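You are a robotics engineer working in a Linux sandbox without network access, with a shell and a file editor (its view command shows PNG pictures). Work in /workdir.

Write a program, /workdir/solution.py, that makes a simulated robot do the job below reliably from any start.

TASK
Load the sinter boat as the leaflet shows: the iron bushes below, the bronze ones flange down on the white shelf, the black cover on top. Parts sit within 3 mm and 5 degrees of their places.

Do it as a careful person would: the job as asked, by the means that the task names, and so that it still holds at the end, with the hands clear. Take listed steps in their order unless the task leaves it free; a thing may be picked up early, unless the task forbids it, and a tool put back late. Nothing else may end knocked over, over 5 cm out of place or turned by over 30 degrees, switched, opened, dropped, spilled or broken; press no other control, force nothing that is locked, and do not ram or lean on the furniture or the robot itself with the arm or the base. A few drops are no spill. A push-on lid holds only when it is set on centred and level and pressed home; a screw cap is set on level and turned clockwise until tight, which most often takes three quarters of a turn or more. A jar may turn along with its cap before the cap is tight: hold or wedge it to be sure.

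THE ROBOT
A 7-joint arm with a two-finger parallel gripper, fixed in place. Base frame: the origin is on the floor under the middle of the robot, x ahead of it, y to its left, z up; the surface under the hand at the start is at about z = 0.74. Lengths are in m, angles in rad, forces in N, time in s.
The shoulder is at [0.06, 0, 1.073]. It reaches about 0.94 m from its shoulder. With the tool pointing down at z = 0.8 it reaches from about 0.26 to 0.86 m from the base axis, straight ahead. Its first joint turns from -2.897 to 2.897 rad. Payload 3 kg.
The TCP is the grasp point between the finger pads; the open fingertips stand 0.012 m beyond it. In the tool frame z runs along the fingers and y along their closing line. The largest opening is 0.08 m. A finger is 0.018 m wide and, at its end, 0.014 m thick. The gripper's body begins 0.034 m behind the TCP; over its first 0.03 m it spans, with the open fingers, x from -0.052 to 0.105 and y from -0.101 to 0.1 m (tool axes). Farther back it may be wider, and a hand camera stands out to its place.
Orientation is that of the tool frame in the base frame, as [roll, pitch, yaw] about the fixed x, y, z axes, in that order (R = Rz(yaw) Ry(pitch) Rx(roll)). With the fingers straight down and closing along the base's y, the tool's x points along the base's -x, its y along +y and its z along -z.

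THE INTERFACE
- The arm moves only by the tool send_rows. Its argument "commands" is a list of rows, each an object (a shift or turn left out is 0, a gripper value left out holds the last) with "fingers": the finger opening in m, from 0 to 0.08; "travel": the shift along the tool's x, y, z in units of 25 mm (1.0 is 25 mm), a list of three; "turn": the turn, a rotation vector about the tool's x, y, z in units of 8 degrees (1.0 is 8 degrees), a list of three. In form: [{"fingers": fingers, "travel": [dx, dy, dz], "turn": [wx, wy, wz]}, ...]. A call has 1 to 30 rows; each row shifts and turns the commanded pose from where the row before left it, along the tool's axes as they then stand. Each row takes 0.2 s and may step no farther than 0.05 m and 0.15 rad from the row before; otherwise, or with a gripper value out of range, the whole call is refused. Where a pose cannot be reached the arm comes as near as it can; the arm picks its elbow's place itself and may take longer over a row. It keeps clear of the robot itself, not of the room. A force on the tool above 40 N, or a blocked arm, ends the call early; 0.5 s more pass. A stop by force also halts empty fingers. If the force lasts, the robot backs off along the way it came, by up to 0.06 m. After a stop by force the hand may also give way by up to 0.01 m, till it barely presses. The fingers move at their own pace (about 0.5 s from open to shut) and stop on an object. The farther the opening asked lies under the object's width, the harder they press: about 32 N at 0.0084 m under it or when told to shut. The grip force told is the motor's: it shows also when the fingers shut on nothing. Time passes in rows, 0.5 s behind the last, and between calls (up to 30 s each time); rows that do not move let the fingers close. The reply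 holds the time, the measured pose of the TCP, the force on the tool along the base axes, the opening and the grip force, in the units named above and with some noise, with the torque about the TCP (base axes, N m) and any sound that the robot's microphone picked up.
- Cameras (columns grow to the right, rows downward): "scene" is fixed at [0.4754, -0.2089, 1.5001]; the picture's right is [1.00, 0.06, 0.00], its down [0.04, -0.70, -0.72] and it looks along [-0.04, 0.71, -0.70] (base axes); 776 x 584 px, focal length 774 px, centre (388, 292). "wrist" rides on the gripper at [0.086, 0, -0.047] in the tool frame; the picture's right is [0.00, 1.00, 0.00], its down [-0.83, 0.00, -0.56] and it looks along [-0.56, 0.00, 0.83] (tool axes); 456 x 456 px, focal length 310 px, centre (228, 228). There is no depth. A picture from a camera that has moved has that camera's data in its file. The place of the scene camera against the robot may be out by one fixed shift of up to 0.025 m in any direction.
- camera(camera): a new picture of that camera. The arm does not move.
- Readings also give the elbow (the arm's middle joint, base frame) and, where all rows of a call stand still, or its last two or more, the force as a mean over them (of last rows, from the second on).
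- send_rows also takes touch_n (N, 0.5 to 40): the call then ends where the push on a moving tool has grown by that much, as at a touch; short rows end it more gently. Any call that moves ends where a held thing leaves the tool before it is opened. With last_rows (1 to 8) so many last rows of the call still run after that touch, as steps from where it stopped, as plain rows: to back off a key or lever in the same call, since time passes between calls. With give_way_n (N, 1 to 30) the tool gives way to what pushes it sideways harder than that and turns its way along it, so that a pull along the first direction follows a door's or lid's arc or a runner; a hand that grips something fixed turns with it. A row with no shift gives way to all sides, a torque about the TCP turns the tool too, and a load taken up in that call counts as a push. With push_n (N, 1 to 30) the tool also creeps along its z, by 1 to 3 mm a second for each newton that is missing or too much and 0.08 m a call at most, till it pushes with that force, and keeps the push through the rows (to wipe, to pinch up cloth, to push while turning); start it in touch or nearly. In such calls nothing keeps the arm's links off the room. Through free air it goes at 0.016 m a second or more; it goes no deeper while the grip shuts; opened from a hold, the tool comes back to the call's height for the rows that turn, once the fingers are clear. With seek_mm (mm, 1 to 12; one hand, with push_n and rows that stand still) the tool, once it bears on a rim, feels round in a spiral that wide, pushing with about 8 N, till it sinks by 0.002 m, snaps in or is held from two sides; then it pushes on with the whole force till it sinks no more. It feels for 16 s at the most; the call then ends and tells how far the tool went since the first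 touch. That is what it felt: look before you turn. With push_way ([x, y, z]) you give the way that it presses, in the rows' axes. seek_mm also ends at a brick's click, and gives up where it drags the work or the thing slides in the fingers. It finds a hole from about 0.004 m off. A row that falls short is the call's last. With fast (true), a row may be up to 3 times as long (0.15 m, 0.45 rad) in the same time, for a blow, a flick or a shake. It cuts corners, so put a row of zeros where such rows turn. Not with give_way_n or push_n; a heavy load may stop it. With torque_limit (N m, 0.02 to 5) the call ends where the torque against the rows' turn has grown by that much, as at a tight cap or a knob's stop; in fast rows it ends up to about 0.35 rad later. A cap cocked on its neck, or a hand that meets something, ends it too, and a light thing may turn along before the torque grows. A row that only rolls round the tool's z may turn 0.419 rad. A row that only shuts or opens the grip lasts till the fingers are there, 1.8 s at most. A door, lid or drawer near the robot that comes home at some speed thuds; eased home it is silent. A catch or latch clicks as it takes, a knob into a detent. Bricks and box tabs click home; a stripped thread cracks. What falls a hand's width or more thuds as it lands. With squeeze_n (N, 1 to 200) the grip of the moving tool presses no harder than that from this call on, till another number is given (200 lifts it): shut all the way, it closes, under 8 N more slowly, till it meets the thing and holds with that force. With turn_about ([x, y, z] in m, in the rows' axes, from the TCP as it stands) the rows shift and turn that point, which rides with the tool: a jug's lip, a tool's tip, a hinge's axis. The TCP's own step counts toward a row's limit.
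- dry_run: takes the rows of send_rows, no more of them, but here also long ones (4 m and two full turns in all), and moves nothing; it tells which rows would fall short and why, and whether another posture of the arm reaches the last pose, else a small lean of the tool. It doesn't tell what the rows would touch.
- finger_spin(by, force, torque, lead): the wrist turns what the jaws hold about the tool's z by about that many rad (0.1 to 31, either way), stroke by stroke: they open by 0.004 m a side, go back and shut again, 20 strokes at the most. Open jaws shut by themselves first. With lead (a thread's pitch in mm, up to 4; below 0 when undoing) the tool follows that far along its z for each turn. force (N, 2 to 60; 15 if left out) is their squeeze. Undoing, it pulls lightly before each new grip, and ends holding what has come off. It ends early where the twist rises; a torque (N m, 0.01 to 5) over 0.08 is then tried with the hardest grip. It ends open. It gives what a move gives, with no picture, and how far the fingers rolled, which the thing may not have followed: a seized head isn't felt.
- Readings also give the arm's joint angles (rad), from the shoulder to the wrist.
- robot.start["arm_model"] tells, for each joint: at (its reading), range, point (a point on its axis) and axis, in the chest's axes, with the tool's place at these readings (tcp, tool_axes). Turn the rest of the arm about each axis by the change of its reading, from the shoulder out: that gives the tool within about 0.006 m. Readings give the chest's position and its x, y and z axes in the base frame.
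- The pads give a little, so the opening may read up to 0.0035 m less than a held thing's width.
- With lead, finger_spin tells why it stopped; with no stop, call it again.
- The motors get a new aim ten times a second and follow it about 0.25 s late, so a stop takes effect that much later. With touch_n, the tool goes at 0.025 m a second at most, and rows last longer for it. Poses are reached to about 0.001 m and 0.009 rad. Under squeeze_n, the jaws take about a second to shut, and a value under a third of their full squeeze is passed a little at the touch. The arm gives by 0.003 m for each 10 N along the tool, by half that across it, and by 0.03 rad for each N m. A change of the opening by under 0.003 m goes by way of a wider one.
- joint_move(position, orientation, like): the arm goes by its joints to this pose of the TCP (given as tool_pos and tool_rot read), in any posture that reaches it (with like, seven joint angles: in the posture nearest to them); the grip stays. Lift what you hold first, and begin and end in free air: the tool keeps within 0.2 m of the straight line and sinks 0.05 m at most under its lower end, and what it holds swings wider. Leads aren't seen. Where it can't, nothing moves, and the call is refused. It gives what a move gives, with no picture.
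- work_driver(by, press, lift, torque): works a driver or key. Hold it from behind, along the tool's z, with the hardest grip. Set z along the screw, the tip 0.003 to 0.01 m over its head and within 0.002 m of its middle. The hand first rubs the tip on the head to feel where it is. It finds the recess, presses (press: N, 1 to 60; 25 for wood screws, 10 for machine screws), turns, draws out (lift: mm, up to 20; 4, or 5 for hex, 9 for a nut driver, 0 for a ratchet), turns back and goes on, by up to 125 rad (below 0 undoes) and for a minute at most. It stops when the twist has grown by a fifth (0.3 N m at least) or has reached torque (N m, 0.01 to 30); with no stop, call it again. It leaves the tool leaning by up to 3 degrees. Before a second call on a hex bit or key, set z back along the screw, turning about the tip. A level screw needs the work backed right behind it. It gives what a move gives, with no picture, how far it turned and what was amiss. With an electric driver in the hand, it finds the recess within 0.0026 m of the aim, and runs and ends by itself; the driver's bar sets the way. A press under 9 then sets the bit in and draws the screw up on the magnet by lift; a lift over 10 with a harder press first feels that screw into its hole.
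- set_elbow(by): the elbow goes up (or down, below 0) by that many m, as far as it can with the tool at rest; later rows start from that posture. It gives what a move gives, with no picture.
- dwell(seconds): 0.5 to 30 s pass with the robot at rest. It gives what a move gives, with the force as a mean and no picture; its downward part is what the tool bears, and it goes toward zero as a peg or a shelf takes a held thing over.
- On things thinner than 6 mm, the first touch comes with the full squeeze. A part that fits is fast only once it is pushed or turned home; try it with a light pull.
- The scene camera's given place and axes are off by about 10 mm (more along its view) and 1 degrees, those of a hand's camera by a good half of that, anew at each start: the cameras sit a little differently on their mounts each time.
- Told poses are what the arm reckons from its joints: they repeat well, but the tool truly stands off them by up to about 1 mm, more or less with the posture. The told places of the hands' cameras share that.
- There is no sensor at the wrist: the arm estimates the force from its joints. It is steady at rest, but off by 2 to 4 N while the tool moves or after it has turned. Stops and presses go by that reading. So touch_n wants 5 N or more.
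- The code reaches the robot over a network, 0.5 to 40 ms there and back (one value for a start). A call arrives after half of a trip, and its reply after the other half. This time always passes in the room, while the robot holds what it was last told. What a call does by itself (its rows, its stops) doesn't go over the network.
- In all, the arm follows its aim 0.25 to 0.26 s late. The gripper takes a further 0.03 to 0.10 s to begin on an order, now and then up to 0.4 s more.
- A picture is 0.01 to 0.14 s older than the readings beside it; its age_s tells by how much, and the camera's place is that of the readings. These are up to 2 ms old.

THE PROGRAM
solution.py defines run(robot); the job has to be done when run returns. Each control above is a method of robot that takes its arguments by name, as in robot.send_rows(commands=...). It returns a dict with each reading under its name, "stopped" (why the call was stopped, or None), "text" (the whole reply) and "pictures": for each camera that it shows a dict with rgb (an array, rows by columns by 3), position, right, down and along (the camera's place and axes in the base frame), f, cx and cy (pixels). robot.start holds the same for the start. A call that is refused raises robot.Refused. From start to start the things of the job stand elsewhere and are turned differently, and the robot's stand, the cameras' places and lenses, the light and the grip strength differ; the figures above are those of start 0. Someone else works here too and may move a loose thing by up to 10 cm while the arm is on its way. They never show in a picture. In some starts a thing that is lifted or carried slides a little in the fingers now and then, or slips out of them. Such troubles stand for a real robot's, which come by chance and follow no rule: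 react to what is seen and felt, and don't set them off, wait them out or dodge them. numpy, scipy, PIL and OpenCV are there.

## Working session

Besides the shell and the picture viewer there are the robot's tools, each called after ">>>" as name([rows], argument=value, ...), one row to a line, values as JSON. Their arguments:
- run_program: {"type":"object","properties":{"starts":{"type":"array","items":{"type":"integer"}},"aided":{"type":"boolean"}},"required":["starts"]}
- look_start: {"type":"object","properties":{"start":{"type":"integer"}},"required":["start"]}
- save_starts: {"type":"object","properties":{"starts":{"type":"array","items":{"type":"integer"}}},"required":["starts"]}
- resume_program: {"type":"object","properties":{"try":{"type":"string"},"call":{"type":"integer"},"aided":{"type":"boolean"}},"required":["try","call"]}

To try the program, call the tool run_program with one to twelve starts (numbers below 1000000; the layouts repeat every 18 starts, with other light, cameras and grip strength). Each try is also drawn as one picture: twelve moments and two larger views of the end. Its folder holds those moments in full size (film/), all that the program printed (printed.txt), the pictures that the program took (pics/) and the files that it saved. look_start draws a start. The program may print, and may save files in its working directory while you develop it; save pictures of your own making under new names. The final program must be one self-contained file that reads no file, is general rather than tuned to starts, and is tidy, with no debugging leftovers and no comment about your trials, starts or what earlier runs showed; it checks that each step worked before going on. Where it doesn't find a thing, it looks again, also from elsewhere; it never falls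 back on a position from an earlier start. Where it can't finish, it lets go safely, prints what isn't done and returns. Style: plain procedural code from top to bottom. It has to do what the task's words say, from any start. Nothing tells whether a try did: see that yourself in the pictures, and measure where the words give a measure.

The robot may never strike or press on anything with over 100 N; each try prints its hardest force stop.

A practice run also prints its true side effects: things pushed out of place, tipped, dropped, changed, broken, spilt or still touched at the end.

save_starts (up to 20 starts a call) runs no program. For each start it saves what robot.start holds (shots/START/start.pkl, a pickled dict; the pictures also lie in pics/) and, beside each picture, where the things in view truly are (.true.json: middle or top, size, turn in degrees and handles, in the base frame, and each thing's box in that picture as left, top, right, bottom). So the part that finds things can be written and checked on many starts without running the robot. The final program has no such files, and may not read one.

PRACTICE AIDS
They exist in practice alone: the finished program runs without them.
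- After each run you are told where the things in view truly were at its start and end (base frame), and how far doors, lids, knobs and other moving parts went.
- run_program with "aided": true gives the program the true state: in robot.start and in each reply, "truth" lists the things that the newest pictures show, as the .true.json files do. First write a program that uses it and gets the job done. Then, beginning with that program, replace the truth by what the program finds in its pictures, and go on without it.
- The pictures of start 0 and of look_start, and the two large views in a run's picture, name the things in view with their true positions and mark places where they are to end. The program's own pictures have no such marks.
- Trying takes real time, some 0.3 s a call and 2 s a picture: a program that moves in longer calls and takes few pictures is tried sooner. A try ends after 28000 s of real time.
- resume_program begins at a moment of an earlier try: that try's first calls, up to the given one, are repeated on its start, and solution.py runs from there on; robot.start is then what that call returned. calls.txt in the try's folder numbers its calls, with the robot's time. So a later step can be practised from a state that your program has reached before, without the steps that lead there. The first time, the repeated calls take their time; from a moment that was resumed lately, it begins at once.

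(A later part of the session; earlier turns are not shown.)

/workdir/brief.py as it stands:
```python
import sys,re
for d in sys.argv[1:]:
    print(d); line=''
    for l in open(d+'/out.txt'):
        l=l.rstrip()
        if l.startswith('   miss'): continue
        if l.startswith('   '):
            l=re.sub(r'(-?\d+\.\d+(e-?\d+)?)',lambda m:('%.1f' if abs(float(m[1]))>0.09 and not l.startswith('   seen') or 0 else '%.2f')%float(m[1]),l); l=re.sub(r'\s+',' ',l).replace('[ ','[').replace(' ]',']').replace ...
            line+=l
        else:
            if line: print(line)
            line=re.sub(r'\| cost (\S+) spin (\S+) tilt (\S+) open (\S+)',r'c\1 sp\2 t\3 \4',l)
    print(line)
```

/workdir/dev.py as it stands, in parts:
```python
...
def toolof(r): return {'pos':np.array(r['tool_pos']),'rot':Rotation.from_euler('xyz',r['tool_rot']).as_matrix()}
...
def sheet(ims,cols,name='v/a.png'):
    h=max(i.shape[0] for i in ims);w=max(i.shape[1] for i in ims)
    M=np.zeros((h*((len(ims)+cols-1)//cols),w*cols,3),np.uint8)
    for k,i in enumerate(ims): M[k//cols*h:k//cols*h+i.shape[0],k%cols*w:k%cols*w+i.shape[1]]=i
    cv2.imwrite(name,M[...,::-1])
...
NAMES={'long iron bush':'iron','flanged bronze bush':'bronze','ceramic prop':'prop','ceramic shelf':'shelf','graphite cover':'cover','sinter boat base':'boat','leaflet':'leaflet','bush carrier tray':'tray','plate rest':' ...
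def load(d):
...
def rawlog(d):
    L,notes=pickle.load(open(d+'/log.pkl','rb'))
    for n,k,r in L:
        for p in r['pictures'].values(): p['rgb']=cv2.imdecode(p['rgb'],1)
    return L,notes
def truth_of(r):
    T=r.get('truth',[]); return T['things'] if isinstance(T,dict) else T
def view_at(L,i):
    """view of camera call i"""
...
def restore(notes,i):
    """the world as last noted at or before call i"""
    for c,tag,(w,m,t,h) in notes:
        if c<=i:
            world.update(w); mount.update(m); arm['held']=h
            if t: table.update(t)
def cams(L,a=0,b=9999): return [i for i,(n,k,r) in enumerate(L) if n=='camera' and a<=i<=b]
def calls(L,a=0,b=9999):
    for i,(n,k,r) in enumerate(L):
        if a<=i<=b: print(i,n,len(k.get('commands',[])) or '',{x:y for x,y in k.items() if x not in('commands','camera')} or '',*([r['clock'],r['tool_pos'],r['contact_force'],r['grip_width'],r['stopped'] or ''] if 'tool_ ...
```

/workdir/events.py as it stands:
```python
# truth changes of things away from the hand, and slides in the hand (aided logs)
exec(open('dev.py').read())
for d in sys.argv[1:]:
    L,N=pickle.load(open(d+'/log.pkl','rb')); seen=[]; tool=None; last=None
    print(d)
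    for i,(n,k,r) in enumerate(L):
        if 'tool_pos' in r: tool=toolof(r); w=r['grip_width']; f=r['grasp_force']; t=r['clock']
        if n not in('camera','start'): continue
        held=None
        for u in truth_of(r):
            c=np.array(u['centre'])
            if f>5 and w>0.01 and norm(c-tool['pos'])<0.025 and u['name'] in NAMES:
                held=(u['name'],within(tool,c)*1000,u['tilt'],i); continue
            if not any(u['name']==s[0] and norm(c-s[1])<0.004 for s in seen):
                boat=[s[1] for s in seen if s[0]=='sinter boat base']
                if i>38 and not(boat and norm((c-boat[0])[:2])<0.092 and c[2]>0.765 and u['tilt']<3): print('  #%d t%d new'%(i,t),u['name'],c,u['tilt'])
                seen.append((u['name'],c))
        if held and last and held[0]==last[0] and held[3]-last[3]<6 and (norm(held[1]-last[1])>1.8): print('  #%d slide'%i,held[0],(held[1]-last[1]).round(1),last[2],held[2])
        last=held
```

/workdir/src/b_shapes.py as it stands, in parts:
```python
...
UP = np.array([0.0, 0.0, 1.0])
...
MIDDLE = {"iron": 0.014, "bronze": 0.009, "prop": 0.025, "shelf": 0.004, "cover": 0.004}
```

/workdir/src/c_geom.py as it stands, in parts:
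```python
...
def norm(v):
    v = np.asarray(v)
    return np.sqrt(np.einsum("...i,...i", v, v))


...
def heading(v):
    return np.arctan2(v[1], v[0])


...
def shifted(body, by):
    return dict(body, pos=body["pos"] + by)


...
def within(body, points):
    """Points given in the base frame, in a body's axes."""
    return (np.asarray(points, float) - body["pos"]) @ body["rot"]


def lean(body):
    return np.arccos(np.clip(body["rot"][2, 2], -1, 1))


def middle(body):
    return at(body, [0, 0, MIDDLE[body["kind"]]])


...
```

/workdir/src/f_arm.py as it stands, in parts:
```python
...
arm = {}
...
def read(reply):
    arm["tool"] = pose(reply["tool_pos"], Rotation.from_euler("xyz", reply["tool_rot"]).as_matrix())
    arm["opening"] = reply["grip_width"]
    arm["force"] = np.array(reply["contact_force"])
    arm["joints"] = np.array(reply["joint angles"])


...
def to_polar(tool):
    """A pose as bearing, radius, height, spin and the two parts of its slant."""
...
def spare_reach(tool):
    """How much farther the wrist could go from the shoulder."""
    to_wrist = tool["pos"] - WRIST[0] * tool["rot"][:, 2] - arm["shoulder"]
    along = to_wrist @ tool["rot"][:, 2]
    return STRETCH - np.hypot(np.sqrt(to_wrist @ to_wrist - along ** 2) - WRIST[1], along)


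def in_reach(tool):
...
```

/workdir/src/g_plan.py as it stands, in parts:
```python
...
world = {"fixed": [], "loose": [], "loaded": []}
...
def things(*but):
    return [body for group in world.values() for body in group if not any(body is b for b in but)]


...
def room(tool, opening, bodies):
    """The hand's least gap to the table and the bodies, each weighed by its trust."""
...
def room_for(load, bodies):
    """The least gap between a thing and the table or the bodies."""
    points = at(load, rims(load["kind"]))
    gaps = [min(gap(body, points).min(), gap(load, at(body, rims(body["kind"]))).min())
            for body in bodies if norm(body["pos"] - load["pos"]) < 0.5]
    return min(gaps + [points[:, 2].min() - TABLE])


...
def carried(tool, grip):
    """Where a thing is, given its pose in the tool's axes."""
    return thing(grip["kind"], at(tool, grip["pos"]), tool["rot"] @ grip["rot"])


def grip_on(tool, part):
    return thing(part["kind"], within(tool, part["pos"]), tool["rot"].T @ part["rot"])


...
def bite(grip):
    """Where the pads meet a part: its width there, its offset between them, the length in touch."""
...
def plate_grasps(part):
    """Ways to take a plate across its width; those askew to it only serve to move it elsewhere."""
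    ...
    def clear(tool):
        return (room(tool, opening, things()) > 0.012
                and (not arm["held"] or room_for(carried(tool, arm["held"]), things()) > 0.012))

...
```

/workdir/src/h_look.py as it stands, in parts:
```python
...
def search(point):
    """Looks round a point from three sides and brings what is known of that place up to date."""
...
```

```bash
cd /workdir && cat > t15.py <<'E'
exec(open('dev.py').read())
L,N=rawlog('runs/014_start11')
v=view_at(L,338); restore(N,338)
tool=toolof(L[337][2])
for h in np.arange(0.03,0.07,0.005):
    t=shifted(tool,h*UP); print('%.3f'%h,{b['kind']:round(room_for(carried(t,arm['held']),[b]),4) for b in things() if b['kind'] in('shelf',)})
E
python3 t15.py; python3 events.py runs/009_start6 runs/010_start* runs/014_start* 2>&1 | cut -c1-130 | grep -v "^  #[4-7][0-9][0-9] t[0-9]* new" | head -90
```

```text
0.030 {'shelf': np.float64(0.0035)}
0.035 {'shelf': np.float64(-0.0003)}
0.040 {'shelf': np.float64(-0.0008)}
0.045 {'shelf': np.float64(-0.0006)}
0.050 {'shelf': np.float64(0.0004)}
0.055 {'shelf': np.float64(0.0054)}
0.060 {'shelf': np.float64(0.0103)}
0.065 {'shelf': np.float64(0.0153)}
0.070 {'shelf': np.float64(0.0203)}
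runs/009_start6
  #57 t115 new thumb nut [0.725 0.71  0.749] 0
runs/010_start1
  #57 t124 new bronze powder tin [1.01  0.46  0.785] 0
  #187 t331 new iron powder tin [1.    0.565 0.785] 0
runs/010_start12
runs/010_start14
  #57 t121 new bronze powder tin [1.01  0.51  0.785] 0
  #57 t121 new iron powder tin [1.    0.615 0.785] 0
runs/010_start7
  #176 t368 new long iron bush [ 0.599 -0.182  0.774] 180
  #233 t483 new ceramic shelf [ 0.464 -0.557  0.75 ] 0
  #252 t517 new catch pan [0.555 0.595 0.753] 0
  #252 t517 new thumb nut [0.725 0.61  0.749] 0
runs/014_start0
  #40 t105 new catch pan [-0.099  1.025  0.753] 0
  #40 t105 new sieve lid [-0.035  1.089  0.756] 0
  #40 t105 new thumb nut [0.011 1.156 0.749] 0
  #54 t135 new long iron bush [0.407 0.324 0.754] 0
  #118 t229 new bronze powder tin [0.389 1.11  0.785] 0
  #167 t298 new iron powder tin [0.308 1.177 0.785] 0
runs/014_start11
  #162 t305 new ceramic shelf [ 0.518 -0.644  0.75 ] 0
  #280 slide graphite cover [0.7 0.3 3.8] 0 0
  #286 t522 new graphite cover [ 0.345 -0.445  0.744] 0
  #298 slide graphite cover [ 1.1 -0.7  5.1] 0 0
  #320 t591 new graphite cover [ 0.473 -0.36   0.755] 6
  #340 t631 new flanged bronze bush [ 0.716 -0.189  0.754] 129
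  #340 t631 new flanged bronze bush [ 0.719 -0.281  0.754] 127
  #340 t631 new flanged bronze bush [ 0.718 -0.235  0.754] 129
  #340 t631 new ceramic prop [ 0.74  -0.323  0.751] 90
  #340 t631 new ceramic prop [ 0.647 -0.324  0.771] 91
  #340 t631 new ceramic prop [ 0.642 -0.148  0.771] 91
  #340 t631 new ceramic prop [ 0.744 -0.148  0.751] 90
  #340 t631 new ceramic shelf [ 0.71  -0.235  0.76 ] 129
  #357 t679 new catch pan [0.555 0.495 0.753] 0
runs/014_start13
  #81 t166 new long iron bush [0.811 0.01  0.754] 0
  #155 t293 new bronze powder tin [1.01  0.46  0.785] 0
  #157 t295 new iron powder tin [1.    0.565 0.785] 0
  #190 t355 new thumb nut [0.775 0.76  0.749] 0
  #208 slide flanged bronze bush [-0.8 -0.1  2.2] 0 0
runs/014_start2
  #62 t133 new bronze powder tin [0.495 1.004 0.785] 0
  #84 t162 new iron powder tin [0.414 1.071 0.785] 0
runs/014_start3
  #56 t129 new bronze powder tin [1.01  0.51  0.785] 0
  #74 t157 new long iron bush [0.87  0.35  0.754] 0
  #78 t163 new long iron bush [0.884 0.366 0.754] 0
runs/014_start8
  #40 t105 new thumb nut [0.775 0.71  0.749] 0
  #51 t123 new long iron bush [0.647 0.356 0.758] 90
  #186 t465 new long iron bush [ 0.65  -0.082  0.774] 180
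  #275 t609 new flanged bronze bush [0.803 0.107 0.751] 0
  #297 t649 new iron powder tin [1.    0.515 0.785] 0
  #379 t782 new ceramic prop [ 0.567 -0.277  0.77 ] 0
```

```bash
cd /workdir && for d in runs/009_start6 runs/010_start* runs/014_start*; do grep -B1 "   slip" $d/out.txt | grep -v "^--" | paste - - | awk -v d=$d '{print d,$0}' ; done | sed -E 's/\(.*\) //; s/\| cost [^ ]+ //; s/runs\///; s/open [^ \t]+//' | python3 -c "
import sys,re
import numpy as np
R={}
for l in sys.stdin:
    m=re.search(r'(\S+) #(\d+) t\d+ (\w+) lean (\d+).*tilt (-?\d+).*slip \[(.*)\]',l)
    if m: R.setdefault(m[3],[]).append((m[1],int(m[2]),int(m[5]),[float(x) for x in m[6].split()]))
for k,v in R.items():
    a=np.abs([x[3] for x in v]); print(k,len(v),'median',np.median(a,0).round(2),'q90',np.quantile(a,.9,0).round(2))
    for x in v:
        if x[3][0]>0.6 or abs(x[3][1])>1.5 or x[3][2]>2: print('   ',x)
"
```

```text
grep: runs/009_start6/out.txt: No such file or directory
Traceback (most recent call last):
  File "<string>", line 7, in <module>
    if m: R.setdefault(m[3],[]).append((m[1],int(m[2]),int(m[5]),[float(x) for x in m[6].split()]))
                                                                  ~~~~~^^^
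ValueError: could not convert string to float: '-0.041]'
```

```bash
cd /workdir && cat > slips.py <<'E'
import sys,re
import numpy as np
R={}
for d in sys.argv[1:]:
    last=None
    for l in open(d+'/out.txt'):
        m=re.search(r'^#(\d+) t\d+ (\w+) \(.*lean (\d+).*tilt (-?\d+)',l)
        if m: last=m
        m=re.search(r'slip \[([^\]]*)\]',l)
        if m: R.setdefault(last[2],[]).append((d[5:],int(last[1]),int(last[4]),[float(x) for x in m[1].split()]))
for k,v in R.items():
    a=np.abs([x[3] for x in v]); print(k,len(v),'median',np.median(a,0).round(2),'q90',np.quantile(a,.9,0).round(2))
    for x in v:
        if x[3][0]>0.6 or abs(x[3][1])>1.5 or x[3][2]>2: print('   ',x)
E
python3 slips.py runs/010_start* runs/014_start*; python3 brief.py runs/014_start3 | cut -c1-200 | head -30; python3 brief.py runs/014_start8 | cut -c1-220
```

```text
iron 30 median [0.21 0.13 0.37] q90 [0.72 2.14 2.  ]
    ('010_start1', 66, 0, [0.885, 0.018, -0.297])
    ('010_start14', 47, 0, [0.712, -0.058, -0.194])
    ('010_start7', 167, 64, [-2.694, 0.031, 3.224])
    ('014_start0', 46, 0, [0.491, 3.382, 7.824])
    ('014_start0', 76, 0, [0.268, 1.762, 1.887])
    ('014_start13', 46, 0, [0.242, -1.914, 1.067])
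    ('014_start2', 68, 0, [0.401, 1.654, 1.891])
    ('014_start3', 62, 0, [0.323, -2.087, 1.506])
    ('014_start8', 130, 56, [0.526, 3.651, 2.123])
    ('014_start8', 177, 64, [0.145, 2.575, 1.985])
prop 37 median [0.11 0.18 0.19] q90 [0.49 0.85 0.73]
    ('010_start12', 240, -7, [0.809, -0.128, -0.044])
    ('014_start11', 242, 0, [0.296, 0.901, 2.587])
    ('014_start13', 125, 0, [0.22, 0.511, 2.452])
    ('014_start2', 107, 0, [0.67, -1.754, 1.274])
shelf 9 median [0.06 0.04 0.13] q90 [0.37 0.23 0.31]
bronze 27 median [0.19 0.07 0.3 ] q90 [0.82 0.96 2.63]
    ('014_start0', 171, 0, [0.282, -0.865, 2.62])
    ('014_start13', 206, 0, [0.826, -1.098, 4.097])
    ('014_start2', 159, 0, [0.887, -1.884, 2.655])
    ('014_start2', 191, -8, [0.387, 0.003, 2.753])
cover 10 median [0.1  0.08 0.15] q90 [3.29 2.46 0.43]
    ('014_start11', 278, 0, [3.513, 2.395, 0.235])
    ('014_start11', 296, 0, [3.263, 3.059, 1.609])
runs/014_start3
#38 t69 found le0.88 sh0.77 co0.89 tr0.81 re0.76 pr0.80 pr0.78 pr0.77 pr0.73 br0.77 br0.52 br0.50 ir0.76 ir0.70 ir0.61 mount [ 0.4 -2.  -5.3]
#46 t113 iron (0.822 0.131 0.740) lean 0 s0.76 c0.1 sp0.0 t0 39/23.7 slip [0.04 -0.1 0.1] peg [0.02 -0.2 0.] seat [0.1 0.1 0.1] seen [0.84 0.36 -0.] 0.74
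#62 t139 iron (0.670 0.452 0.745) lean 0 s0.69 c0.0 sp1.6 t0 39/23.7 slip [0.3 -2.1 1.5] peg [0.01 -0.4 0.] seat [0.01 -0.5 -0.6] seen [0.61 0.04 0] 0.75
TROUBLE 74 the iron is not where it was
TROUBLE 85 no way to take the iron
TROUBLE 97 no way to take the iron
TROUBLE 109 no way to take the iron
TROUBLE 121 no way to take the iron
TROUBLE 133 no way to take the iron
TROUBLE 145 no way to take the iron
TROUBLE 157 no way to take the iron
TROUBLE 168 no way to take the iron
TROUBLE 179 no way to take the iron
Not done: ['iron', 'prop', 'prop', 'shelf', 'bronze', 'bronze', 'bronze', 'prop', 'prop', 'cover']
clock 392 real 292 cpu 53 calls 180
runs/014_start8
#38 t70 found le0.87 sh0.64 co0.77 tr0.81 re0.57 pr0.75 pr0.73 pr0.71 pr0.70 br0.62 br0.52 br0.44 ir0.66 ir0.64 ir0.49 mount [2.5 2.8 3.3]
#46 t115 iron (0.617 0.340 0.745) lean 0 s0.64 c0.0 sp1.6 t0 39/23.4 #47 send_rows 18 {} 117.9 [0.6, 0.3, 0.8] [0.8, -1.8, -0.8] 0 stopped in row 8: the held thing left the tool; the commanded pose is now the measured on
TROUBLE 47 a move stopped: stopped in row 8: the held thing left the tool; the commanded pose is now the measured one
#64 t153 iron (0.790 -0.034 0.740) lean 0 s0.65 c0.0 sp0.8 t0 39/23.4 slip [0.1 0 0.3] peg [0.3 0.1 0.] seat [0.1 0.6 0.1] seen [-0.22 0.69 0] 0.65
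TROUBLE 76 the iron is not where it was
TROUBLE 88 the iron is not where it was
TROUBLE 100 the iron is not where it was
TROUBLE 112 the iron is not where it was
#130 t338 iron (0.596 0.116 0.751) lean 80 s0.61 c2.8 sp1.5 t56 39/23.1 slip [0.5 3.7 2.1] peg [-0.5 0.6 0.] seat [0.09 0.08 1.5] seen [0.22 0.46 -0] 0.62
#177 t449 iron (0.659 0.362 0.757) lean 88 s0.54 c2.9 sp-0.0 t64 39/23.1 slip [0.1 2.6 2.0] peg [0.6 0.3 0.] seat [-0.7 0.4 0.1] seen [0.37 -0.02 -0.] 0.60
#195 t486 prop (0.652 -0.411 0.740) lean 0 s0.75 c0.0 sp1.3 t0 37/21.0 slip [0.2 0.7 0.4] peg [0.8 0.3 0.] seat [-0.04 0.1 7.2] seat [-0.4 1.1 0.1] seen [-1.08 -0.14 0.] 0.74
#216 t521 prop (0.436 -0.359 0.740) lean 0 s0.79 c0.0 sp1.6 t0 37/21.0 slip [0.08 -0.5 0.1] peg [0.1 0.5 0.] seat [0.3 0.1 -0.3] seen [0.25 0.50 0] 0.73
#238 t554 shelf (0.721 -0.330 0.755) lean 0 s0.67 c0.4 sp2.0 t0 69/53.9 slip [0.1 0.1 0.1] peg [0.3 0.6 0.] seat [-0.2 0.7 0.8] free [-0.04 -0.1 0.4] 0.3 seen [-0.61 0.34 0.01] 0.70
#254 t577 bronze (0.467 0.043 0.740) lean 0 s0.74 c0.1 sp1.6 t0 35/19.2 slip [0.07 0.02 0.2] peg [-0.2 1.0 0.] seat [0.2 0.04 -0.1] seen [0.24 0.77 -0] 0.66
#270 t602 bronze (0.796 0.116 0.740) lean 0 s0.71 c0.1 sp0.3 t0 35/19.2 #271 send_rows 20 {} 604.4 [0.8, 0.1, 0.9] [-2.2, -0.1, -0.5] 0 stopped in row 7: the held thing left the tool; the commanded pose is now the measur
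TROUBLE 271 a move stopped: stopped in row 7: the held thing left the tool; the commanded pose is now the measured one
#287 t634 bronze (0.803 0.107 0.740) lean 0 s0.70 c0.1 sp0.3 t0 35/18.9 slip [0.2 0.9 1.2] peg [0.1 0.9 0.] seat [-0.2 -0.4 -0.1] seen [-0.04 0.45 -0] 0.72
#305 t663 bronze (0.709 0.273 0.745) lean 19 s0.69 c0.2 sp2.7 t0 35/19.2 slip [0.1 1.0 0.6] peg [0.8 1.6 0.] seat [-0.3 -0.5 0.6] seen [-0.50 -0.14 -0] 0.65
#321 t689 prop (0.745 0.102 0.740) lean 0 s0.76 c0.0 sp1.3 t0 37/21.0 slip [0.1 -0.5 0.3] peg [0.1 0.1 0.] seat [-0.2 0.1 -0.2] seen [-0.58 0.61 -0.] 0.73
#340 t728 prop (0.791 -0.468 0.740) lean 0 s0.72 c1.7 sp2.9 t32 37/20.6 slip [0.08 1.0 0.3] peg [0.3 1.6 0.] seat [0.3 0.04 3.4] seat [-0.9 1.6 3.4] seat [-0.4 -1.1 3.3] seat [2.8 -0.3 4.] seat [-1.8 0.04 3.3] seat [1.4 
TROUBLE 371 the prop does not go over its peg
#391 t804 prop (0.567 -0.277 0.740) lean 0 s0.78 c0.0 sp1.6 t0 37/21.0 slip [0.07 0.2 0.3] peg [-0.4 1.8 0.] seat [-0.09 -0.02 -0.1] seen [-0.05 0.14 -0] 0.70
#411 t834 cover (0.811 -0.332 0.754) lean 0 s0.81 c1.9 sp2.0 t24 80/53.6 slip [0.1 0.1 0.2] peg [-0.04 1.4 0.] seat [0.4 -0.1 0.2] free [0.03 -0.2 -0.9] 0.8 seen [0.47 0.57 -0] 0.79
Done []
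clock 846 real 753 cpu 222 calls 420
```

```bash
cd /workdir && cat > t15.py <<'E'
exec(open('dev.py').read())
L,N=rawlog('runs/014_start8')
calls(L,338,379)
for i in (338,340,342,374,377,379):
    if L[i][0]=='camera':
        v=view_at(L,i)
        print(i,[(np.round(t['centre'],4).tolist(),t['tilt'],(1000*within(v['tool'],t['centre'])).round(1).tolist()) for t in truth_of(L[i][2]) if NAMES.get(t['name'])=='prop' and norm(np.array(t['centre'])-v['tool']['pos'])<0.1])
restore(N,340); print(arm['held'], middle(arm['held']))
L,N=rawlog('runs/014_start3')
arm.clear()
for i in cams(L,20,86):
    v=view_at(L,i)
    print(i,[(np.round(t['centre'],3).tolist()) for t in truth_of(L[i][2]) if NAMES.get(t['name'])=='iron'], v['tool']['pos'].round(3), L[i-1][2].get('clock'))
E
python3 t15.py | cut -c1-190
```

```text
338 send_rows 14 {'touch_n': 7.0} 727.7 [0.7913, -0.4675, 0.7792] [-0.3, -0.8, -1.3] 0.0367 
339 send_rows 2  728.8 [0.7912, -0.4676, 0.7792] [-0.8, -1.0, -1.2] 0.0206 
340 camera  
341 send_rows 25  734.5 [0.6496, -0.123, 0.8819] [0.6, -2.0, -2.9] 0.0206 
342 camera  
343 send_rows 2  735.5 [0.6512, -0.1233, 0.8676] [0.0, -2.6, -0.9] 0.0206 
344 send_rows 2  736.5 [0.6514, -0.1231, 0.8635] [0.7, -2.7, -1.0] 0.0206 
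345 send_rows 5 {'touch_n': 7.0} 738.1 [0.6515, -0.123, 0.8546] [-0.8, 2.2, 1.4] 0.0206 stopped in row 5: the force on the tool changed by as much as was asked; the commanded pose now lies o
346 send_rows 2 {'touch_n': 14} 739.0 [0.6519, -0.123, 0.8546] [-2.7, -1.1, 11.2] 0.0206 
347 send_rows 2  739.9 [0.6516, -0.1231, 0.8617] [0.3, -0.5, -1.7] 0.0206 
348 send_rows 2  740.8 [0.6505, -0.121, 0.8624] [-0.6, -0.6, -1.1] 0.0206 
349 send_rows 4 {'touch_n': 7.0} 742.2 [0.6502, -0.1217, 0.8546] [-0.6, -1.3, 0.5] 0.0206 stopped in row 4: the force on the tool changed by as much as was asked; the commanded pose now lies
350 send_rows 2 {'touch_n': 14} 743.1 [0.6507, -0.1214, 0.8546] [-1.6, -3.5, 10.8] 0.0206 
351 send_rows 2  744.1 [0.6509, -0.1202, 0.8618] [0.7, 0.0, -1.5] 0.0206 
352 send_rows 2  745.0 [0.6502, -0.1245, 0.8626] [0.8, 1.1, -0.2] 0.0206 
353 send_rows 4 {'touch_n': 7.0} 746.4 [0.6502, -0.1236, 0.8545] [-0.2, -0.2, 2.0] 0.0206 stopped in row 4: the force on the tool changed by as much as was asked; the commanded pose now lies
354 send_rows 2 {'touch_n': 14} 747.3 [0.6512, -0.1241, 0.8545] [-3.1, 3.0, 11.4] 0.0206 
355 send_rows 2  748.2 [0.6506, -0.1263, 0.8617] [0.8, 0.2, -2.0] 0.0206 
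356 send_rows 2  749.1 [0.6537, -0.1237, 0.8624] [0.8, -1.0, -1.7] 0.0206 
357 send_rows 4 {'touch_n': 7.0} 750.4 [0.653, -0.1238, 0.8549] [-2.0, 2.2, 1.2] 0.0206 stopped in row 4: the force on the tool changed by as much as was asked; the commanded pose now lies o
358 send_rows 2 {'touch_n': 14} 751.9 [0.6544, -0.1233, 0.8552] [-1.3, -1.8, 0.6] 0.0206 stopped in row 2: the force on the tool changed by as much as was asked; the commanded pose now lies 
359 send_rows 2  752.8 [0.6533, -0.1235, 0.863] [0.2, -0.5, -2.9] 0.0206 
360 send_rows 2  753.8 [0.6491, -0.1235, 0.8626] [1.4, -1.1, -2.5] 0.0206 
361 send_rows 4 {'touch_n': 7.0} 755.1 [0.6497, -0.1233, 0.8546] [-1.3, 0.5, 2.4] 0.0206 stopped in row 4: the force on the tool changed by as much as was asked; the commanded pose now lies 
362 send_rows 2 {'touch_n': 14} 756.0 [0.6498, -0.123, 0.8545] [1.1, -1.2, 10.2] 0.0206 
363 send_rows 2  756.9 [0.6483, -0.1232, 0.8615] [0.9, 0.6, -1.4] 0.0206 
364 send_rows 2  757.8 [0.6522, -0.1249, 0.8626] [1.7, 0.9, -1.1] 0.0206 
365 send_rows 4 {'touch_n': 7.0} 759.1 [0.6516, -0.1244, 0.8547] [-2.1, -0.3, 2.0] 0.0206 stopped in row 4: the force on the tool changed by as much as was asked; the commanded pose now lies
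366 send_rows 2 {'touch_n': 14} 760.4 [0.653, -0.1245, 0.8551] [-1.7, 0.5, 1.9] 0.0206 stopped in row 2: the force on the tool changed by as much as was asked; the commanded pose now lies on
367 send_rows 2  761.4 [0.652, -0.1258, 0.8623] [-0.5, 0.0, -0.9] 0.0206 
368 send_rows 2  762.3 [0.6519, -0.1213, 0.8628] [0.2, -0.3, -1.5] 0.0206 
369 send_rows 4 {'touch_n': 7.0} 763.6 [0.6518, -0.1219, 0.8548] [-0.9, 0.7, 1.5] 0.0206 stopped in row 4: the force on the tool changed by as much as was asked; the commanded pose now lies 
370 send_rows 2 {'touch_n': 14} 764.5 [0.6529, -0.1221, 0.8546] [-5.1, -3.9, 11.6] 0.0206 
371 send_rows 2  765.4 [0.6535, -0.1202, 0.8618] [-0.1, -0.6, -1.3] 0.0206 
372 send_rows 2  766.4 [0.6538, -0.1196, 0.8854] [1.0, -1.0, -1.4] 0.0206 
373 send_rows 30  773.0 [0.5669, -0.2771, 0.8025] [-0.2, -3.0, 1.7] 0.0206 
374 send_rows 1  773.8 [0.5668, -0.2767, 0.8032] [0.2, -2.6, 0.5] 0.0206 
375 send_rows 8 {'touch_n': 6} 775.8 [0.5671, -0.2773, 0.7828] [0.8, -0.6, 1.7] 0.0206 stopped in row 7: the force on the tool changed by as much as was asked; the commanded pose now lies on
376 send_rows 2  776.7 [0.5671, -0.2773, 0.7828] [0.5, -0.6, 1.2] 0.0308 
377 send_rows 3  777.8 [0.5671, -0.2773, 0.8384] [-0.8, -1.1, 0.5] 0.0308 
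378 send_rows 17  782.0 [0.6646, -0.1263, 0.9911] [0.1, 0.1, 0.2] 0.0794 
379 camera  
340 [([0.791, -0.467, 0.77], 0, [-5.8, 0.6, 7.8])]
342 [([0.65, -0.123, 0.872], 0, [-5.2, 0.6, 8.6]), ([0.651, -0.123, 0.79], 0, [-48.5, -0.5, 78.2])]
379 []
{'kind': 'prop', 'pos': array([-0.0205,  0.    ,  0.0334]), 'rot': array([[-0.848 ,  0.    ,  0.5299],
       [-0.    ,  1.    ,  0.    ],
       [-0.5299,  0.    , -0.848 ]])} [-0.0073  0.      0.0122]
20 [[0.821, 0.131, 0.754], [0.67, 0.451, 0.76], [0.83, 0.303, 0.754]] [0.714 0.094 1.   ] 29.9
22 [[0.821, 0.131, 0.754], [0.67, 0.451, 0.76], [0.83, 0.303, 0.754]] [0.677 0.235 1.   ] 32.4
24 [[0.821, 0.131, 0.754], [0.67, 0.451, 0.76], [0.83, 0.303, 0.754]] [0.612 0.363 1.001] 35.0
26 [[0.821, 0.131, 0.754], [0.67, 0.451, 0.76], [0.83, 0.303, 0.754]] [0.519 0.475 1.001] 37.6
28 [[0.821, 0.131, 0.754], [0.67, 0.451, 0.76], [0.83, 0.303, 0.754]] [0.656 0.077 0.928] 49.9
30 [[0.821, 0.131, 0.754], [0.67, 0.451, 0.76], [0.83, 0.303, 0.754]] [0.612 0.067 0.903] 54.3
32 [[0.821, 0.131, 0.754], [0.67, 0.451, 0.76], [0.83, 0.303, 0.754]] [0.682 0.068 0.908] 57.0
34 [[0.821, 0.131, 0.754], [0.67, 0.451, 0.76], [0.83, 0.303, 0.754]] [0.657 0.041 0.889] 62.2
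36 [[0.821, 0.131, 0.754], [0.67, 0.451, 0.76], [0.83, 0.303, 0.754]] [0.656 0.092 0.907] 65.0
38 [[0.821, 0.131, 0.754], [0.67, 0.451, 0.76], [0.83, 0.303, 0.754]] [0.673 0.064 0.909] 69.9
40 [[0.821, 0.131, 0.754], [0.67, 0.451, 0.76], [0.83, 0.303, 0.754]] [0.829 0.132 0.892] 104.3
42 [[0.821, 0.131, 0.754], [0.67, 0.451, 0.76], [0.83, 0.303, 0.754]] [0.822 0.13  0.815] 107.0
46 [[0.821, 0.131, 0.754], [0.67, 0.451, 0.76], [0.83, 0.303, 0.754]] [0.822 0.131 0.76 ] 113.8
48 [[0.65, 0.065, 0.812], [0.67, 0.451, 0.76], [0.83, 0.303, 0.754]] [0.65  0.065 0.818] 118.5
54 [[0.651, 0.064, 0.774], [0.67, 0.451, 0.76], [0.83, 0.303, 0.754]] [0.65  0.065 0.835] 124.6
56 [[0.651, 0.064, 0.774], [0.67, 0.451, 0.76], [0.83, 0.303, 0.754]] [0.648 0.479 0.893] 129.3
58 [[0.651, 0.064, 0.774], [0.67, 0.451, 0.76], [0.83, 0.303, 0.754]] [0.669 0.451 0.822] 132.2
62 [[0.651, 0.064, 0.774], [0.669, 0.451, 0.76], [0.83, 0.303, 0.754]] [0.668 0.451 0.767] 139.1
64 [[0.651, 0.064, 0.774], [0.651, 0.111, 0.813], [0.83, 0.303, 0.754]] [0.65  0.111 0.819] 143.1
70 [[0.651, 0.064, 0.774], [0.65, 0.11, 0.774], [0.83, 0.303, 0.754]] [0.65  0.11  0.835] 149.3
72 [[0.651, 0.064, 0.774], [0.65, 0.11, 0.774], [0.83, 0.303, 0.754]] [0.807 0.293 0.889] 154.8
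74 [[0.651, 0.064, 0.774], [0.65, 0.11, 0.774], [0.87, 0.35, 0.754]] [0.831 0.302 0.815] 157.5
78 [[0.651, 0.064, 0.774], [0.65, 0.11, 0.774], [0.884, 0.366, 0.754]] [0.742 0.267 0.975] 163.3
80 [[0.651, 0.064, 0.774], [0.65, 0.11, 0.774], [0.884, 0.366, 0.754]] [0.744 0.335 0.975] 166.9
83 [[0.651, 0.064, 0.774], [0.65, 0.11, 0.774], [0.884, 0.366, 0.754]] [0.812 0.289 0.991] 176.4
85 [[0.651, 0.064, 0.774], [0.65, 0.11, 0.774], [0.884, 0.366, 0.754]] [0.823 0.338 0.873] 182.0
```

```bash
cd /workdir && ls shots | tr '\n' ' '; ls shots/15 shots/15/pics; python3 - <<'E'
exec(open('dev.py').read())
for s in range(18):
    T=json.load(open(glob.glob('shots/%d/pics/*scene.true.json'%s)[0])); T=T['things'] if isinstance(T,dict) else T
    R=sorted([(round(float(np.hypot(t['centre'][0]-0.06,t['centre'][1])),3),NAMES[t['name']],t['tilt']) for t in T if NAMES.get(t['name']) in MIDDLE],reverse=True)
    print(s,len(R),R[:4], 'tilted',[(k,t) for r,k,t in R if t>3])
E
```

```text
0 1 10 1000 11 12 13 14 15 16 17 18 19 2 25 26 3 33 4 5 5003 6 7 8 9 shots/15:
pics
start.pkl

shots/15/pics:
000_scene.json
000_scene.png
000_scene.true.json
000_wrist.json
000_wrist.png
000_wrist.true.json
0 12 [(0.849, 'bronze', 0), (0.848, 'bronze', 0), (0.799, 'shelf', 0), (0.787, 'bronze', 0)] tilted []
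1 12 [(0.881, 'iron', 0), (0.806, 'bronze', 12), (0.751, 'cover', 0), (0.744, 'shelf', 5)] tilted [('bronze', 12), ('shelf', 5)]
2 12 [(0.848, 'cover', 0), (0.811, 'bronze', 0), (0.769, 'iron', 0), (0.768, 'iron', 0)] tilted []
3 12 [(0.827, 'iron', 0), (0.824, 'bronze', 14), (0.772, 'iron', 0), (0.766, 'bronze', 22)] tilted [('bronze', 14), ('bronze', 22)]
4 12 [(0.745, 'cover', 0), (0.741, 'iron', 0), (0.703, 'prop', 0), (0.689, 'iron', 0)] tilted [('bronze', 18), ('bronze', 16)]
5 12 [(0.808, 'cover', 0), (0.764, 'iron', 0), (0.758, 'bronze', 0), (0.719, 'shelf', 0)] tilted [('bronze', 16)]
6 12 [(0.758, 'prop', 0), (0.738, 'cover', 0), (0.716, 'bronze', 0), (0.678, 'iron', 0)] tilted []
7 12 [(0.853, 'prop', 0), (0.777, 'bronze', 0), (0.772, 'cover', 0), (0.766, 'bronze', 0)] tilted [('iron', 90), ('shelf', 23)]
8 12 [(0.868, 'prop', 0), (0.821, 'cover', 0), (0.744, 'bronze', 0), (0.739, 'shelf', 0)] tilted [('bronze', 18), ('iron', 80)]
9 12 [(0.842, 'bronze', 0), (0.774, 'cover', 0), (0.741, 'prop', 0), (0.736, 'bronze', 0)] tilted []
10 12 [(0.787, 'iron', 0), (0.72, 'cover', 0), (0.702, 'iron', 0), (0.698, 'iron', 0)] tilted []
11 12 [(0.782, 'shelf', 20), (0.773, 'bronze', 0), (0.765, 'prop', 0), (0.75, 'cover', 0)] tilted [('shelf', 20)]
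12 12 [(0.804, 'prop', 0), (0.804, 'iron', 0), (0.777, 'iron', 0), (0.764, 'cover', 0)] tilted []
13 12 [(0.888, 'bronze', 0), (0.768, 'cover', 0), (0.761, 'iron', 0), (0.744, 'iron', 0)] tilted []
14 12 [(0.843, 'iron', 0), (0.812, 'bronze', 0), (0.755, 'prop', 0), (0.748, 'iron', 0)] tilted []
15 12 [(0.895, 'prop', 0), (0.781, 'bronze', 0), (0.74, 'cover', 0), (0.669, 'iron', 0)] tilted []
16 12 [(0.835, 'prop', 0), (0.825, 'cover', 0), (0.749, 'shelf', 0), (0.732, 'bronze', 0)] tilted []
17 12 [(0.814, 'bronze', 0), (0.808, 'cover', 0), (0.792, 'iron', 0), (0.792, 'iron', 0)] tilted [('bronze', 18)]
```

```bash
cd /workdir && python3 brief.py runs/014_start2 | cut -c1-120 | tail -15; cat > t16.py <<'E'
exec(open('dev.py').read())
L,N=rawlog('runs/014_start2')
v=view_at(L,40); restore(N,9999)
for g in world: print(g,[(b['kind'],b['pos'].round(3).tolist(),round(np.degrees(heading(b['rot'][:,0])))) for b in world[g] if g!='loaded'])
part=[b for b in world['loose'] if b['kind']=='cover'][0]
import collections
C=collections.Counter(); best=[]
for cost,tool,held in plate_grasps(part):
    best.append(spare_reach(tool))
print(max(best))
ims=[view_at(L,i)['rgb'].astype(np.uint8) for i in cams(L)[-6:]]
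sheet(ims,3)
E
python3 t16.py
```

```text
#191 t339 bronze (0.646 0.563 0.740) lean 0 s0.68 c0.8 sp0.5 t-8 35/19.6 slip [0.4 0 2.8] peg [-0.2 0.9 0.] seat [-0.2 0
#207 t365 prop (0.602 0.271 0.740) lean 0 s0.76 c0.0 sp1.6 t0 37/21.3 slip [0.1 0.6 0.2] peg [-0.5 -0.3 0.] seat [-0.2 0
#225 t394 prop (0.816 0.128 0.740) lean 0 s0.78 c0.0 sp1.6 t0 37/21.3 slip [0.08 0.4 0.1] peg [-0.4 0.5 0.] seat [-0.05 
TROUBLE 239 no way to take the cover
TROUBLE 254 no way to take the cover
TROUBLE 268 no way to take the cover
TROUBLE 282 no way to take the cover
TROUBLE 296 no way to take the cover
TROUBLE 310 no way to take the cover
TROUBLE 325 no way to take the cover
TROUBLE 340 no way to take the cover
TROUBLE 354 no way to take the cover
TROUBLE 369 no way to take the cover
Not done: ['cover']
clock 675 real 527 cpu 91 calls 370
fixed [('boat', [0.556, 0.435, 0.744], -45), ('fixture', [0.556, 0.435, 0.74], -45), ('leaflet', [0.712, 0.581, 0.742], -43)]
loose [('cover', [0.838, 0.339, 0.753], 130), ('tray', [0.344, 0.689, 0.739], 29), ('rest', [0.803, 0.309, 0.74], 130)]
loaded []
0.033061052139352065
```

View /workdir/v/a.png

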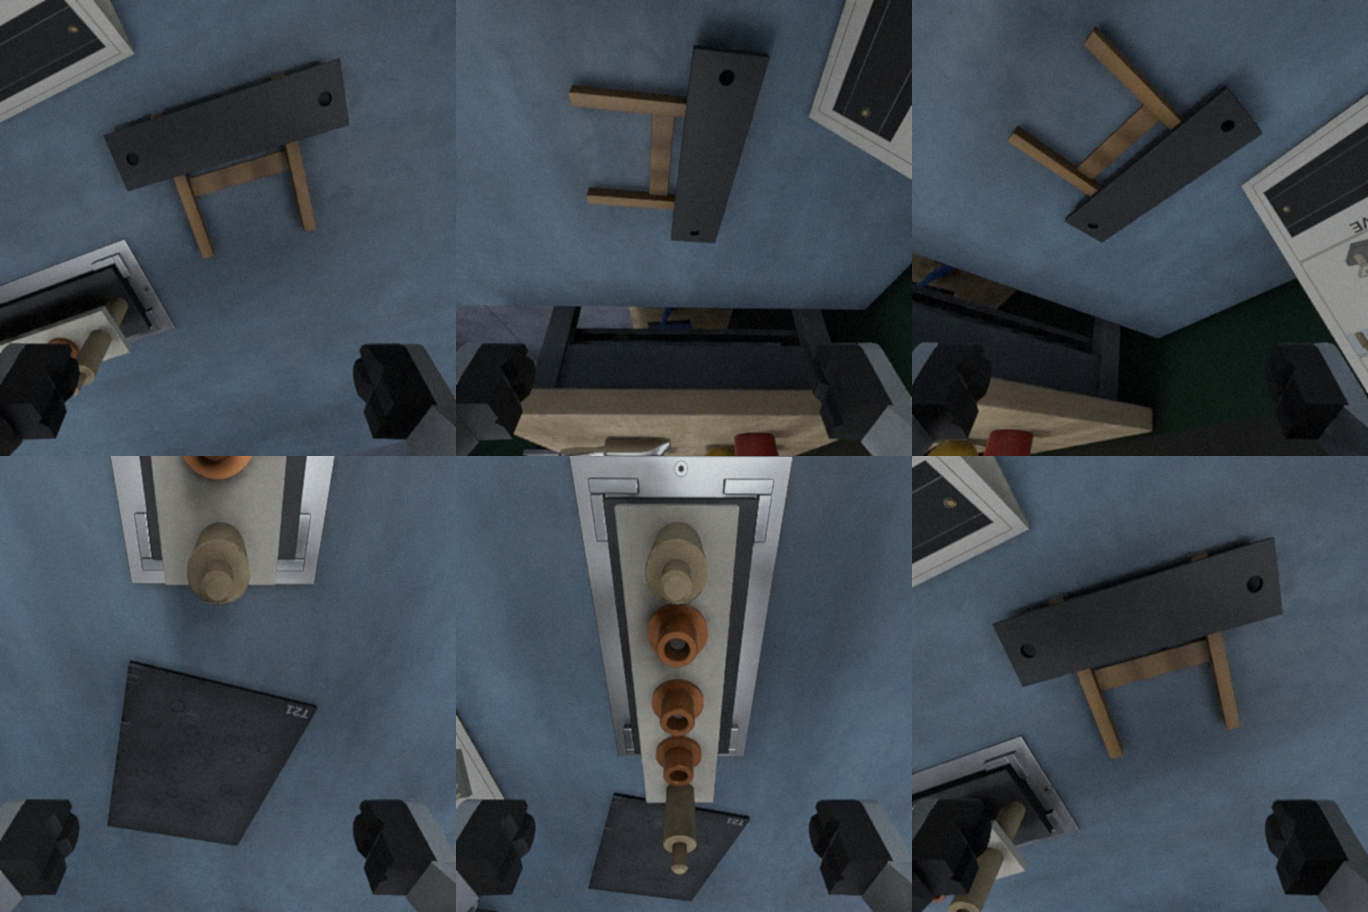

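```bash
cd /workdir && cat >> t16.py <<'E'
others=things(part); n=0
for cost,tool,held in sorted(plate_grasps(part),key=lambda o:o[0]):
    spare=spare_reach(tool)
    if spare<0.003: continue
    width,offset,_=bite(grip_on(tool,held))
    opening=round(min(0.08,width+2*abs(offset)+0.015),3)
    g=grip_on(tool,held)
    w,o,t=bite(g)
    n+=1
    if n<40: print('%.2f spare %.3f w %.3f o %.3f t %.3f open %.3f room %.4f self %.4f'%(cost,spare,w,o,t,opening,room(tool,opening,others),room(tool,opening,[held])),in_reach(tool),to_polar(tool)[3:].round(2),within(held,tool['pos']).round(3))
E
python3 t16.py | tail -40
```

```text
0.033061052139352065
1.74 spare 0.009 w 0.054 o -0.007 t 0.008 open 0.080 room -0.0380 self -0.0380 True [ 1.86  0.09 -0.31] [-0.     0.008  0.006]
1.74 spare 0.009 w 0.054 o 0.007 t 0.008 open 0.080 room -0.0380 self -0.0380 True [-1.28  0.09 -0.31] [ 0.    -0.008  0.006]
1.78 spare 0.007 w 0.054 o 0.001 t 0.008 open 0.070 room -0.0362 self -0.0362 True [ 1.84 -0.05 -0.34] [0.    0.    0.006]
1.78 spare 0.007 w 0.054 o -0.001 t 0.008 open 0.070 room -0.0362 self -0.0362 True [-1.31 -0.05 -0.34] [-0.    -0.     0.006]
1.86 spare 0.005 w 0.054 o 0.001 t 0.008 open 0.070 room -0.0318 self -0.0318 True [ 1.84  0.08 -0.31] [ 0.012 -0.     0.006]
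1.86 spare 0.005 w 0.054 o -0.001 t 0.008 open 0.070 room -0.0318 self -0.0318 True [-1.3   0.08 -0.31] [-0.012  0.     0.006]
1.88 spare 0.004 w 0.054 o -0.007 t 0.011 open 0.080 room -0.0255 self -0.0255 True [ 1.83 -0.21 -0.28] [-0.     0.008  0.006]
1.88 spare 0.004 w 0.054 o 0.007 t 0.011 open 0.080 room -0.0255 self -0.0255 True [-1.31 -0.21 -0.28] [ 0.    -0.008  0.006]
1.92 spare 0.014 w 0.053 o 0.001 t 0.008 open 0.069 room -0.0485 self -0.0485 True [ 1.86  0.12 -0.41] [0.    0.    0.006]
1.92 spare 0.014 w 0.053 o -0.001 t 0.008 open 0.069 room -0.0485 self -0.0485 True [-1.28  0.12 -0.41] [-0.    -0.     0.006]
1.94 spare 0.010 w 0.002 o 0.020 t 0.000 open 0.058 room -0.0043 self -0.0043 True [ 1.86  0.09 -0.31] [0.    0.008 0.011]
1.94 spare 0.010 w 0.002 o -0.020 t 0.000 open 0.058 room -0.0043 self -0.0043 True [-1.28  0.09 -0.31] [-0.    -0.008  0.011]
1.96 spare 0.004 w 0.054 o -0.007 t 0.012 open 0.080 room -0.0219 self -0.0219 True [ 1.83 -0.08 -0.24] [0.012 0.008 0.006]
1.96 spare 0.004 w 0.054 o 0.007 t 0.012 open 0.080 room -0.0219 self -0.0219 True [-1.31 -0.08 -0.24] [-0.012 -0.008  0.006]
1.98 spare 0.008 w 0.054 o 0.002 t 0.001 open 0.073 room -0.0181 self -0.0181 True [ 1.84 -0.05 -0.34] [-0.    -0.     0.011]
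1.98 spare 0.008 w 0.054 o -0.002 t 0.001 open 0.073 room -0.0181 self -0.0181 True [-1.31 -0.05 -0.34] [0.    0.    0.011]
2.02 spare 0.015 w 0.054 o -0.007 t 0.006 open 0.080 room -0.0426 self -0.0426 True [ 1.84 -0.05 -0.34] [-0.     0.008  0.006]
2.02 spare 0.015 w 0.054 o 0.007 t 0.006 open 0.080 room -0.0426 self -0.0426 True [-1.3  -0.05 -0.34] [ 0.    -0.008  0.006]
2.06 spare 0.010 w 0.054 o 0.001 t 0.008 open 0.070 room -0.0398 self -0.0398 True [ 1.81 -0.19 -0.38] [0.    0.    0.006]
2.06 spare 0.010 w 0.054 o -0.001 t 0.008 open 0.070 room -0.0398 self -0.0398 True [-1.33 -0.19 -0.38] [-0.    -0.     0.006]
2.06 spare 0.006 w 0.002 o 0.028 t 0.000 open 0.073 room -0.0137 self -0.0137 True [ 1.84  0.08 -0.31] [0.012 0.    0.011]
2.06 spare 0.006 w 0.002 o -0.028 t 0.000 open 0.073 room -0.0137 self -0.0137 True [-1.3   0.08 -0.31] [-0.012 -0.     0.011]
2.08 spare 0.005 w 0.054 o -0.006 t 0.004 open 0.080 room -0.0055 self -0.0055 True [ 1.83 -0.21 -0.28] [0.    0.008 0.011]
2.08 spare 0.005 w 0.054 o 0.006 t 0.004 open 0.080 room -0.0055 self -0.0055 True [-1.31 -0.21 -0.28] [-0.    -0.008  0.011]
2.10 spare 0.006 w 0.054 o -0.007 t 0.008 open 0.080 room -0.0379 self -0.0379 True [ 1.87  0.09 -0.3 ] [-0.012  0.008  0.006]
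2.10 spare 0.013 w 0.054 o -0.007 t 0.008 open 0.080 room -0.0381 self -0.0381 True [ 1.85  0.08 -0.31] [0.012 0.008 0.006]
2.10 spare 0.013 w 0.054 o 0.007 t 0.008 open 0.080 room -0.0381 self -0.0381 True [-1.29  0.08 -0.31] [-0.012 -0.008  0.006]
2.10 spare 0.006 w 0.054 o 0.007 t 0.008 open 0.080 room -0.0379 self -0.0379 True [-1.27  0.09 -0.3 ] [ 0.012 -0.008  0.006]
2.12 spare 0.015 w 0.003 o 0.028 t 0.000 open 0.073 room -0.0318 self -0.0318 True [ 1.86  0.12 -0.41] [-0.    -0.     0.011]
2.12 spare 0.015 w 0.003 o -0.028 t 0.000 open 0.073 room -0.0318 self -0.0318 True [-1.28  0.12 -0.41] [0.    0.    0.011]
2.14 spare 0.004 w 0.054 o 0.001 t 0.008 open 0.070 room -0.0361 self -0.0361 True [ 1.85 -0.04 -0.34] [-0.012 -0.     0.006]
2.14 spare 0.010 w 0.054 o 0.001 t 0.008 open 0.070 room -0.0363 self -0.0363 True [ 1.82 -0.05 -0.34] [ 0.012 -0.     0.006]
2.14 spare 0.010 w 0.054 o -0.001 t 0.008 open 0.070 room -0.0363 self -0.0363 True [-1.32 -0.05 -0.34] [-0.012  0.     0.006]
2.14 spare 0.004 w 0.054 o -0.001 t 0.008 open 0.070 room -0.0361 self -0.0361 True [-1.29 -0.04 -0.34] [0.012 0.    0.006]
2.16 spare 0.007 w 0.053 o 0.008 t 0.004 open 0.080 room -0.0574 self -0.0574 True [ 1.86  0.12 -0.41] [-0.    -0.008  0.006]
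2.16 spare 0.022 w 0.002 o 0.019 t 0.000 open 0.055 room -0.0372 self -0.0372 True [ 1.86  0.12 -0.41] [-0.     0.008  0.006]
2.16 spare 0.006 w 0.054 o -0.007 t 0.011 open 0.080 room -0.0281 self -0.0281 True [ 1.82 -0.35 -0.31] [-0.     0.008  0.006]
2.16 spare 0.022 w 0.002 o -0.019 t 0.000 open 0.055 room -0.0372 self -0.0372 True [-1.28  0.12 -0.41] [ 0.    -0.008  0.006]
2.16 spare 0.007 w 0.053 o -0.008 t 0.004 open 0.080 room -0.0574 self -0.0574 True [-1.29  0.12 -0.41] [0.    0.008 0.006]
```

```bash
cd /workdir && cat > t17.py <<'E'
exec(open('dev.py').read())
L,N=rawlog('runs/014_start8')
for c,tag,(w,m,t,h) in N[:5]:
    print(c,tag,[(b['kind'],b['pos'].round(3).tolist(),round(np.degrees(lean(b))),round(b['score'],2)) for b in w['loose'] if b['kind']=='iron'])
ims=[]
for i in cams(L,72,130):
    v=view_at(L,i)
    print(i,v['tool']['pos'].round(3),end='; ')
    if i in(74,76,86,88,98,100,110,112): ims.append(v['rgb'].astype(np.uint8))
print([(np.round(t['centre'],3).tolist(),t['tilt']) for i in (20,22,24,26,53) if L[i][0]=='camera' for t in truth_of(L[i][2]) if NAMES.get(t['name'])=='iron'])
sheet(ims,4)
E
python3 t17.py
```

```text
38 found [('iron', [0.791, -0.034, 0.74], 0, np.float64(0.66)), ('iron', [0.617, 0.34, 0.747], 0, np.float64(0.64)), ('iron', [0.596, 0.118, 0.753], 88, np.float64(0.49))]
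46 took [('iron', [0.791, -0.034, 0.74], 0, np.float64(0.66)), ('iron', [0.596, 0.118, 0.753], 88, np.float64(0.49))]
64 took [('iron', [0.596, 0.116, 0.75], 82, np.float64(0.39)), ('iron', [0.72, 0.095, 0.772], 83, np.float64(0.41))]
130 took []
177 took []
72 [ 0.65  -0.036  0.835]; 74 [0.74  0.093 0.908]; 76 [0.679 0.094 0.909]; 80 [0.734 0.094 0.991]; 82 [0.632 0.097 0.974]; 84 [0.661 0.159 0.975]; 86 [0.612 0.073 0.957]; 88 [0.551 0.074 0.958]; 92 [0.607 0.074 0.991]; 94 [0.504 0.075 0.974]; 96 [0.532 0.138 0.975]; 98 [ 0.834 -0.137  0.965]; 100 [ 0.826 -0.102  0.961]; 104 [ 0.821 -0.123  0.991]; 106 [ 0.787 -0.218  0.974]; 108 [ 0.79  -0.142  0.99 ]; 110 [ 0.628 -0.115  0.907]; 112 [ 0.63  -0.176  0.909]; 116 [ 0.629 -0.149  0.991]; 118 [ 0.629 -0.251  0.975]; 120 [ 0.659 -0.172  0.99 ]; 122 [0.593 0.138 0.885]; 124 [0.601 0.076 0.887]; 126 [0.598 0.096 0.82 ]; 130 [0.598 0.096 0.764]; [([0.597, 0.102, 0.754], 80), ([0.618, 0.34, 0.76], 0), ([0.79, -0.034, 0.754], 0), ([0.597, 0.102, 0.754], 80), ([0.618, 0.34, 0.76], 0), ([0.79, -0.034, 0.754], 0), ([0.597, 0.102, 0.754], 80), ([0.618, 0.34, 0.76], 0), ([0.79, -0.034, 0.754], 0), ([0.597, 0.102, 0.754], 80), ([0.618, 0.34, 0.76], 0), ([0.79, -0.034, 0.754], 0), ([0.597, 0.102, 0.754], 80), ([0.647, 0.356, 0.758], 90), ([0.79, -0.034, 0.754], 0)]
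```

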